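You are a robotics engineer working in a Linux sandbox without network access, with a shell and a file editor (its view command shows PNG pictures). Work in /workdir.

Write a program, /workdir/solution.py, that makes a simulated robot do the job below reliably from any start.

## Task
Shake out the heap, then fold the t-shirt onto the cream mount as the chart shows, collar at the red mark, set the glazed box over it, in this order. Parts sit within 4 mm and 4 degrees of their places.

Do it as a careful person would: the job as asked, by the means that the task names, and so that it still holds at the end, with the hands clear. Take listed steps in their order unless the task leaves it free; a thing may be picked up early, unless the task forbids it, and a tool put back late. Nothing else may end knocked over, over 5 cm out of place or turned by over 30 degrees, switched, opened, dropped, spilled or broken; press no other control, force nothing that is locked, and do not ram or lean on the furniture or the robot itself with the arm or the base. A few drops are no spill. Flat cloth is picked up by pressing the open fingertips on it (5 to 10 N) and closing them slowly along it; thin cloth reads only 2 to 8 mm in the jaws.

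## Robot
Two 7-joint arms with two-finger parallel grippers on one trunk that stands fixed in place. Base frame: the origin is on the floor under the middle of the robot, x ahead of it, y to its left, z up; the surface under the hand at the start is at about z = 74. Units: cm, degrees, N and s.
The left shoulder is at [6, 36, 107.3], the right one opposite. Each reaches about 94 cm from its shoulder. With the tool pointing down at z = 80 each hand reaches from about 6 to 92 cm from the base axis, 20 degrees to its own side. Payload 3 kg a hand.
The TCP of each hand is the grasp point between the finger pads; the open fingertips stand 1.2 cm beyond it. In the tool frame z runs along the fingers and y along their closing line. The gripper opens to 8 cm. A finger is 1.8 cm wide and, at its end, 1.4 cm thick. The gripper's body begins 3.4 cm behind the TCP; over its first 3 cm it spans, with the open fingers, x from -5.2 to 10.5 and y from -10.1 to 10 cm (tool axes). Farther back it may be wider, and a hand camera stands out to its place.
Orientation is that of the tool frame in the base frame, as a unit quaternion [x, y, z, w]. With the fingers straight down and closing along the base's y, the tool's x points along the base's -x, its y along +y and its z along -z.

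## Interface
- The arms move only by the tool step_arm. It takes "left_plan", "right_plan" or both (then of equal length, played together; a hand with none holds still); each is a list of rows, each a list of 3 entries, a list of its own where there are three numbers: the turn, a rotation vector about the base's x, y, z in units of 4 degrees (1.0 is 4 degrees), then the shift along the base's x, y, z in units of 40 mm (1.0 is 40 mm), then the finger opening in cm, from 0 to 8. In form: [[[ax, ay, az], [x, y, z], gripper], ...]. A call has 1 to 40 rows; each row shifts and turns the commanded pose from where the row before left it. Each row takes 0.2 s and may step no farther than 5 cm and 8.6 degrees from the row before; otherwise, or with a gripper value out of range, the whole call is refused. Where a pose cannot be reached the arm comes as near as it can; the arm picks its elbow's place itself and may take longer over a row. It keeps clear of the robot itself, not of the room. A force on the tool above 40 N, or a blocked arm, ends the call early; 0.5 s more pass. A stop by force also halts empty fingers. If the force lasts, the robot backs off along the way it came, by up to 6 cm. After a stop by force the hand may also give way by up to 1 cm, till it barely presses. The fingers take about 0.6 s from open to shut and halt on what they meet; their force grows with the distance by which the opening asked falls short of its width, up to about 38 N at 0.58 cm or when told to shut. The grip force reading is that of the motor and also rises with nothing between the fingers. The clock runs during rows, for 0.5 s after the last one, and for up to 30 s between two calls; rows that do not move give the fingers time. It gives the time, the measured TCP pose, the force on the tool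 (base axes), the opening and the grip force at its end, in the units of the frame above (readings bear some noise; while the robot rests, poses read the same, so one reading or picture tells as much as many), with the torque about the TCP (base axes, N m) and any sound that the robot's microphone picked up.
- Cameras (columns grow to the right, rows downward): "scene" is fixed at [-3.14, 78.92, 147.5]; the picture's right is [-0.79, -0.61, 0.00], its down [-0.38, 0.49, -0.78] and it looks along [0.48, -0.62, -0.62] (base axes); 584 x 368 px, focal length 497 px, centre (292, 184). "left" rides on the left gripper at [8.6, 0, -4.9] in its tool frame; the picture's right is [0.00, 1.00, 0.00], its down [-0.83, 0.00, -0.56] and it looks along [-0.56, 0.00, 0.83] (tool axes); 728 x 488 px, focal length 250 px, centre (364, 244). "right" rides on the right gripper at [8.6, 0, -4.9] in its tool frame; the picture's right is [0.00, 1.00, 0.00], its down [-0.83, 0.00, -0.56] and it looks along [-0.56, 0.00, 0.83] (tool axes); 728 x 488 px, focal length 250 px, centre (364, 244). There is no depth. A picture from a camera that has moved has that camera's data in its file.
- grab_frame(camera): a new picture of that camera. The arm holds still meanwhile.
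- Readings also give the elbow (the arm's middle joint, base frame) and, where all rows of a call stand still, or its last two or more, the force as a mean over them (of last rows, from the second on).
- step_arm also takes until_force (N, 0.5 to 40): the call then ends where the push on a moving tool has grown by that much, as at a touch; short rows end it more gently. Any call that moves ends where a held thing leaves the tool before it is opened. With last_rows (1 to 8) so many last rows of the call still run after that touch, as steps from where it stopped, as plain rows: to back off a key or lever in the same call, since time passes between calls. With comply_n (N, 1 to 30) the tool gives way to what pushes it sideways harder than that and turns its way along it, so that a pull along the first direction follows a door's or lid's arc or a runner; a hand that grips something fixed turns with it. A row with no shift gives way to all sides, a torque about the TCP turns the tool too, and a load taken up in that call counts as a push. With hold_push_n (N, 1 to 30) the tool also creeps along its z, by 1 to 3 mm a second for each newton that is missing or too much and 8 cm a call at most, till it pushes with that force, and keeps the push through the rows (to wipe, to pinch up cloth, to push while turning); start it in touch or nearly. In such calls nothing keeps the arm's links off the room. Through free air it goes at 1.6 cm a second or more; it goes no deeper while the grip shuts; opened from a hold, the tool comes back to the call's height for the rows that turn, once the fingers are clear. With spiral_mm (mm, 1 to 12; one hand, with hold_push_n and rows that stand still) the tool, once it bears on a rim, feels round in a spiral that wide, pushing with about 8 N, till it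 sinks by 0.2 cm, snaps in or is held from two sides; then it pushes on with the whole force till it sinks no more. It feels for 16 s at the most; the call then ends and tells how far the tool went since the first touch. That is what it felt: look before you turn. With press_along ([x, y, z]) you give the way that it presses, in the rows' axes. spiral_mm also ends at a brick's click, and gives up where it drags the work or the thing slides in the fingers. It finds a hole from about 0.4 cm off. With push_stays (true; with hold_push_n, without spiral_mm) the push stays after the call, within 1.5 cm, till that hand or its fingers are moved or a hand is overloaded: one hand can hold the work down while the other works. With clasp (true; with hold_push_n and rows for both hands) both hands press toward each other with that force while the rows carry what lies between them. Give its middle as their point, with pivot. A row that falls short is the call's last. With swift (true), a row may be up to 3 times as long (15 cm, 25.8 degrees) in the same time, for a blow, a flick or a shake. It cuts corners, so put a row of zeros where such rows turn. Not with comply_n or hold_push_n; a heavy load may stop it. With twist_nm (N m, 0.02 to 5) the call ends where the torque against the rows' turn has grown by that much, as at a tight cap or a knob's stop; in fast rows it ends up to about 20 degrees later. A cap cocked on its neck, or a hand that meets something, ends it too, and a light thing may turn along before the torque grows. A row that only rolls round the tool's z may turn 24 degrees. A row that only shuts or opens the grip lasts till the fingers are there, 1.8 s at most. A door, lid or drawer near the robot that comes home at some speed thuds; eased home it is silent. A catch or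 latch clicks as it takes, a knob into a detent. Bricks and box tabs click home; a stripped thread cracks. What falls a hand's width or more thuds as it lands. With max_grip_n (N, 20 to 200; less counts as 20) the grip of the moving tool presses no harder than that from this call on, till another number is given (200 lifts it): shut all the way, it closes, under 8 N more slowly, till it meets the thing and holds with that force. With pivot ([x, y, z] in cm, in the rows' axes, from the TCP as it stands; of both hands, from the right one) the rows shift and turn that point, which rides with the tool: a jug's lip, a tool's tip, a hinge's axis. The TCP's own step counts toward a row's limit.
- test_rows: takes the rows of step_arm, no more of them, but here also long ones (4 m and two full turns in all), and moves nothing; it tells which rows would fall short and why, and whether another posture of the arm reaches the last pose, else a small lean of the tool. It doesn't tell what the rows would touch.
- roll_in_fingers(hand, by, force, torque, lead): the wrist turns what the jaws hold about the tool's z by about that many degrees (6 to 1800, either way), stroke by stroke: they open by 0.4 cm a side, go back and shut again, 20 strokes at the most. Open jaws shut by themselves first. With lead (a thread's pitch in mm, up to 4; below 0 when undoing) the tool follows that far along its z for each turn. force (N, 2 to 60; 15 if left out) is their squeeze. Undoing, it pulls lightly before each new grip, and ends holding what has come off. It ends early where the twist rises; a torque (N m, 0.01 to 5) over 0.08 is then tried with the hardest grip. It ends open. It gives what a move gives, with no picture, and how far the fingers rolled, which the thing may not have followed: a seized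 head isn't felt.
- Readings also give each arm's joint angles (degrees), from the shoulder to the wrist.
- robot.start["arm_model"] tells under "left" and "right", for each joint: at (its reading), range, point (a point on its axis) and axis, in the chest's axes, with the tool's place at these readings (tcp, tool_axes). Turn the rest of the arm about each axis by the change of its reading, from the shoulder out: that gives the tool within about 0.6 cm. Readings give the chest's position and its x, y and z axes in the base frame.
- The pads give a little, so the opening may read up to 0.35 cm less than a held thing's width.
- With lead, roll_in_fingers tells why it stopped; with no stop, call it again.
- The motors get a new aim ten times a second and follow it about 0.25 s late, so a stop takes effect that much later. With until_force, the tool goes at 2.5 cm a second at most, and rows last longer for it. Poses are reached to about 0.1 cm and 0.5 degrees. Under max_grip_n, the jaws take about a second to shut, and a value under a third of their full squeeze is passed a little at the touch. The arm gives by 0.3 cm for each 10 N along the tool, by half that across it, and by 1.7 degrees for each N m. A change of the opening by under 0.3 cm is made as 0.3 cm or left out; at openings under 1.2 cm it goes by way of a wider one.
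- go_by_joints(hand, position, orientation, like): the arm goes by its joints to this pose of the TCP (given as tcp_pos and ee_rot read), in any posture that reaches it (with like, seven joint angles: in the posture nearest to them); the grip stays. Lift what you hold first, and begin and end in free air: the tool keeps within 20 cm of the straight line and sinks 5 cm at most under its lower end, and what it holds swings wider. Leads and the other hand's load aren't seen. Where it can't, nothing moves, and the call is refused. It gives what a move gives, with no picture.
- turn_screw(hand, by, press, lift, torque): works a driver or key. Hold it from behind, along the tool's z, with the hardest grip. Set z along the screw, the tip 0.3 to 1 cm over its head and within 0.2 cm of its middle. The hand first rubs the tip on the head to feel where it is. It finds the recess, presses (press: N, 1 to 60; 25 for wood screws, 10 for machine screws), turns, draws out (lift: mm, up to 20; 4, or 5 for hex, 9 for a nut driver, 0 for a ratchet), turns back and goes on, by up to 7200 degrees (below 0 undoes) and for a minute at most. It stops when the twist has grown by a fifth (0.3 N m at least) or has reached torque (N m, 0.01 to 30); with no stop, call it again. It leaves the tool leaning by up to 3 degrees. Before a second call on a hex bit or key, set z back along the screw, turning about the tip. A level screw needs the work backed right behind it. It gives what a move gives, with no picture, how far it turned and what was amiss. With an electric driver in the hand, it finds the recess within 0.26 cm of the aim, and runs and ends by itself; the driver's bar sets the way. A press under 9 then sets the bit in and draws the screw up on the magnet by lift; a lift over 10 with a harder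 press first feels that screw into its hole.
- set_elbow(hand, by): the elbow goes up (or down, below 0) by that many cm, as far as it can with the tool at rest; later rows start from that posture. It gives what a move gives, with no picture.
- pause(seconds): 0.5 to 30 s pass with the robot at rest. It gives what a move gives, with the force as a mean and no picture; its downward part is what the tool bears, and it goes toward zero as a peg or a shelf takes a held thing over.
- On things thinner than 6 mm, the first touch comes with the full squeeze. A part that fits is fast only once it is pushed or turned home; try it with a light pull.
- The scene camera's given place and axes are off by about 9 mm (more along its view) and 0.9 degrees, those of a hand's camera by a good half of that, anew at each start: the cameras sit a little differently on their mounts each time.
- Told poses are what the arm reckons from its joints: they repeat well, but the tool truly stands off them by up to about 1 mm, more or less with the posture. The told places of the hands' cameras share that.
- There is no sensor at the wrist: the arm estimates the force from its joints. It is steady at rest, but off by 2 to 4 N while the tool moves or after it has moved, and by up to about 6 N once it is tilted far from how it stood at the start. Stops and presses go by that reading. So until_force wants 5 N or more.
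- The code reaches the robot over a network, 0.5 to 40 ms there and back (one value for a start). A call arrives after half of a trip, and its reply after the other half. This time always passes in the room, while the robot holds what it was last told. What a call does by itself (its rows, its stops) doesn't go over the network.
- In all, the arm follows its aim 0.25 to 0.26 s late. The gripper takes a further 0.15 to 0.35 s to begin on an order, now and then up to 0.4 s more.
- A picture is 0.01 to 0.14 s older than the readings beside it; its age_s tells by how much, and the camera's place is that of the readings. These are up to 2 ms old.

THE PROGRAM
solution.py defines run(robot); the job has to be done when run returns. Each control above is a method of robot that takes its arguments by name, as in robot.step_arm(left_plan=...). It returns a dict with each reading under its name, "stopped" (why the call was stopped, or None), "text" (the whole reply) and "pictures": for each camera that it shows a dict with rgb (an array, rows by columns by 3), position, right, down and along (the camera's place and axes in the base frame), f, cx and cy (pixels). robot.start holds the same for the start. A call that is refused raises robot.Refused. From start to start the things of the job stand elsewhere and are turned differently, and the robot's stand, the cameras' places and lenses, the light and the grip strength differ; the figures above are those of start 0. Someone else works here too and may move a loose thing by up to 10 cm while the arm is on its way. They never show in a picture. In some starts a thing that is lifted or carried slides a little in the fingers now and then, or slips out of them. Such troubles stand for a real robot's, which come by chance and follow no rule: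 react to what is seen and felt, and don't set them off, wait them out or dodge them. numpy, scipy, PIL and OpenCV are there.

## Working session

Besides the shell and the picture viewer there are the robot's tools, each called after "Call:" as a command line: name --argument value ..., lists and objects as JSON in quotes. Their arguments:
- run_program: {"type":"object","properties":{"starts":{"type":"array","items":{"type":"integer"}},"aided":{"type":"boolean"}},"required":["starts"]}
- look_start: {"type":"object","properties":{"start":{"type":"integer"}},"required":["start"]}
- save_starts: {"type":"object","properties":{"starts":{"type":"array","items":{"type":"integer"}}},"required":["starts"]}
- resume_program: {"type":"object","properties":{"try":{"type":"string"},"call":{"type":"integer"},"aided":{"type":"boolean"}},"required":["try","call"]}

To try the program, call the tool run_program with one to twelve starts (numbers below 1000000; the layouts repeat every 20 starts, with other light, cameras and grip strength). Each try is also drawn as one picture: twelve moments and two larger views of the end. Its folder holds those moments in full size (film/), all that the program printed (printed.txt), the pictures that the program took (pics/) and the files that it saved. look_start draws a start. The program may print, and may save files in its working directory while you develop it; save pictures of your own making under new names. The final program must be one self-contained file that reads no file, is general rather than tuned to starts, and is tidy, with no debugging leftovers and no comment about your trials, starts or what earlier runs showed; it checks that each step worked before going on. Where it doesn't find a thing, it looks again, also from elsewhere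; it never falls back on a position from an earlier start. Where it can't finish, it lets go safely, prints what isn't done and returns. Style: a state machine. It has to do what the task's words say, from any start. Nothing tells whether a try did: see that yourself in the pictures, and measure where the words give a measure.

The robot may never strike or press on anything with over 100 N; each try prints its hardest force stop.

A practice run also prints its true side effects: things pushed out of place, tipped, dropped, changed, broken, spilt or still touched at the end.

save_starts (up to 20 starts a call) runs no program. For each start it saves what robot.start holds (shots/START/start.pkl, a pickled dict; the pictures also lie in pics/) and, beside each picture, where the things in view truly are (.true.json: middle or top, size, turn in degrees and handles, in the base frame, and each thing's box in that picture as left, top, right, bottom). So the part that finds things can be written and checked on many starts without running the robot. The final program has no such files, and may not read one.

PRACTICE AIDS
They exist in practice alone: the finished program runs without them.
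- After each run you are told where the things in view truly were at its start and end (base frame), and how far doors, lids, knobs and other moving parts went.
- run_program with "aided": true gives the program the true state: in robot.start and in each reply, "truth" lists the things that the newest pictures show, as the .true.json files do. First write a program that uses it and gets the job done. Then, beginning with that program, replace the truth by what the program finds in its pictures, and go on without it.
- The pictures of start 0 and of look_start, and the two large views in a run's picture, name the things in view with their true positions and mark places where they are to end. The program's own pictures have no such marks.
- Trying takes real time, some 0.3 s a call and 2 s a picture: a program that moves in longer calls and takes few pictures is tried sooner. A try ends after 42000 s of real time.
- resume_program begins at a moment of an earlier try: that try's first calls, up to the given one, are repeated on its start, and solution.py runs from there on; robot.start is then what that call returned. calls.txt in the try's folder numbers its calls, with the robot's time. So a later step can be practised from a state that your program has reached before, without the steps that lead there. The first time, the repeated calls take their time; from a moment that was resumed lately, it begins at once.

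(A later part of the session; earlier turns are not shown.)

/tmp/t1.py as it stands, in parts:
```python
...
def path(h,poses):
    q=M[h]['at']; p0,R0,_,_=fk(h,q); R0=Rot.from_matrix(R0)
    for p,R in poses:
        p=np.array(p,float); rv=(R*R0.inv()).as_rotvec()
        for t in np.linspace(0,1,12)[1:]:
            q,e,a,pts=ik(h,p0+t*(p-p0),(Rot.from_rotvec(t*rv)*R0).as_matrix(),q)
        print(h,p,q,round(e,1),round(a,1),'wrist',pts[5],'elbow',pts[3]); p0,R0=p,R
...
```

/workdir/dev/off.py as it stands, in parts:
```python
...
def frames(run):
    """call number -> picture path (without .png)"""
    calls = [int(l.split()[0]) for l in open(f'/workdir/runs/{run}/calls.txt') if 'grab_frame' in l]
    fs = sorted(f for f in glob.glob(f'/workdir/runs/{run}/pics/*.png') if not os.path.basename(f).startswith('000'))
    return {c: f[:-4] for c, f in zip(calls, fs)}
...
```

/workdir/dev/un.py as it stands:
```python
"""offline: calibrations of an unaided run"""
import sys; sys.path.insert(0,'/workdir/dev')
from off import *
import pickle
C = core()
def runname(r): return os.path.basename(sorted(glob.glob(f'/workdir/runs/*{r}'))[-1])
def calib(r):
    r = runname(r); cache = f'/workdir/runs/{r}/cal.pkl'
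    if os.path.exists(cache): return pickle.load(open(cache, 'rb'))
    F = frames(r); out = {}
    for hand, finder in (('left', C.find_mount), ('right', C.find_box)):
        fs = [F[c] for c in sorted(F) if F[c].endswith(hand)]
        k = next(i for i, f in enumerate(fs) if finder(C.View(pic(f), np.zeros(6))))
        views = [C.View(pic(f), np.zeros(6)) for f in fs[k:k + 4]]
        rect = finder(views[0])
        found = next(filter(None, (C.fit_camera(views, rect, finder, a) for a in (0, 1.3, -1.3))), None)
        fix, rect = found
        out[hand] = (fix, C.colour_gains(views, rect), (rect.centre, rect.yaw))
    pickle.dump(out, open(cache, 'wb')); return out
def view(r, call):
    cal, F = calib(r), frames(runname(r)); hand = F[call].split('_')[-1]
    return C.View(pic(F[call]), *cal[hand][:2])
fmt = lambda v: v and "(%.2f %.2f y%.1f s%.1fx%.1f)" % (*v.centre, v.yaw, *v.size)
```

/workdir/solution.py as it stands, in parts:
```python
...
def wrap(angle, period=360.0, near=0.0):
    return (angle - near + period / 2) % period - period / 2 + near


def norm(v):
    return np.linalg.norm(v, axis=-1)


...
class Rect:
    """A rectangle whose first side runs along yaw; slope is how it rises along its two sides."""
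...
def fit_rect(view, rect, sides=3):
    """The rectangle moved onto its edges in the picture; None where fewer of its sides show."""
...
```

View /workdir/pics/t.png

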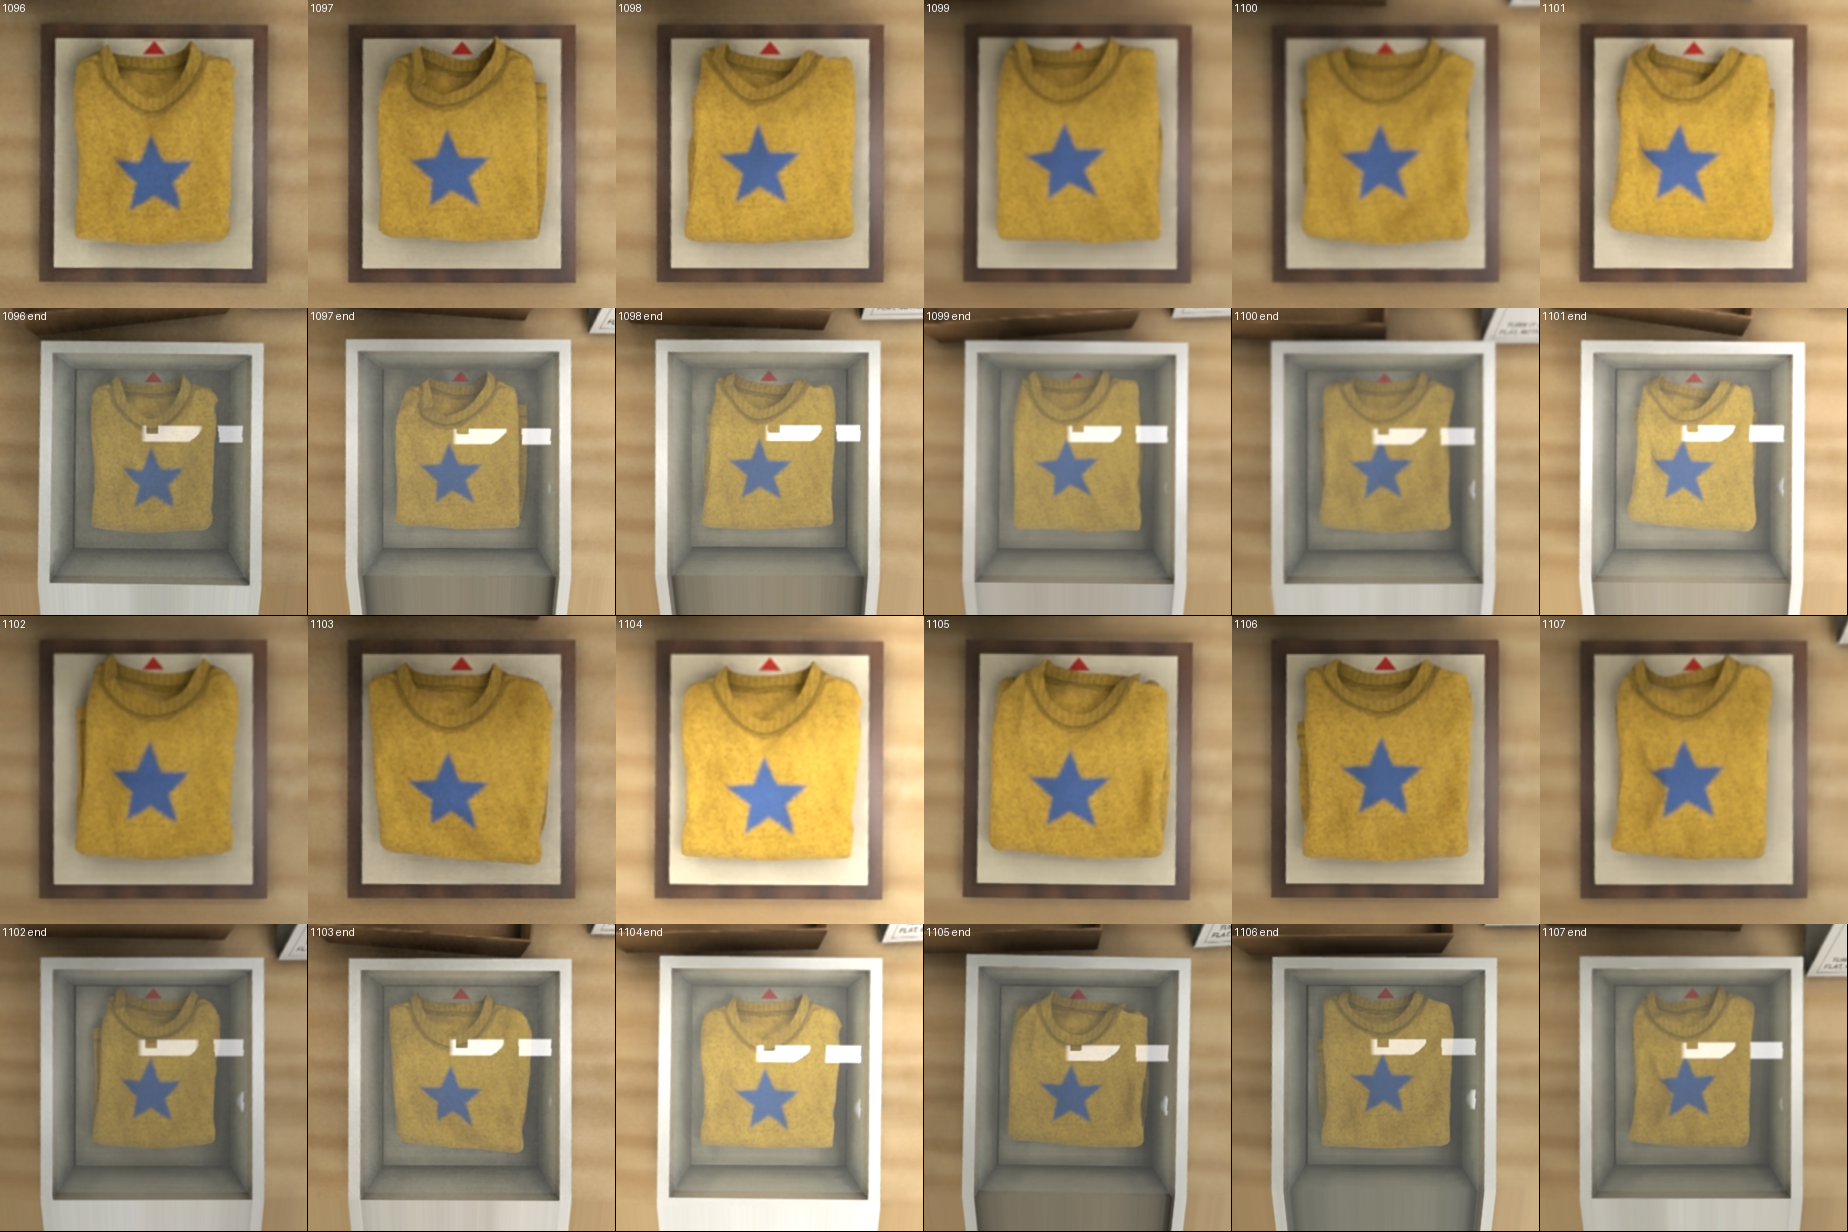

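```bash
cd /workdir; diff solution.py runs/034_start1107/solution.py && echo "same as last run"; grep -nEi "truth|open\(|pickle|imwrite|debug|start [0-9]|trial" solution.py; grep -n "print(" solution.py; cd dev; timeout 90 python3 - <<'E'
import sys; sys.path.insert(0,'/workdir/dev')
from un import *
r='1105'; m,myaw=calib(r)['left'][2]; last=C.Rect(m,C.wrap(myaw,180),C.MOUNT_SIZE,C.MOUNT_TOP); F=frames(runname(r))
for c in sorted(F):
    if c>20 and F[c].endswith('left'):
        v=view(r,c)
        if np.linalg.norm(v.position[:2]-m)<6:
            mt=C.fit_rect(v,last,sides=4); print(c,'z %.0f'%v.position[2],fmt(mt))
E
```

```text
same as last run
1433:                print(f"Not done: {self.undone(state)}.")
1439:                print(f"{name}: {trouble}")
1442:        print("Done: the folded shirt lies on the mount, under the box.")
523 z 105 (43.99 58.50 y-0.1 s22.0x19.0)
533 z 105 (43.91 58.51 y-0.1 s22.0x19.0)
538 z 105 (43.97 58.52 y-0.0 s22.0x19.0)
548 z 105 (43.96 58.54 y-0.0 s22.0x19.0)
567 z 106 None
578 z 105 (44.46 59.48 y-0.7 s22.0x19.0)
583 z 105 (44.50 59.45 y-0.7 s22.0x19.0)
587 z 105 (44.50 59.48 y-0.7 s22.0x19.0)
601 z 110 None
605 z 106 None
```

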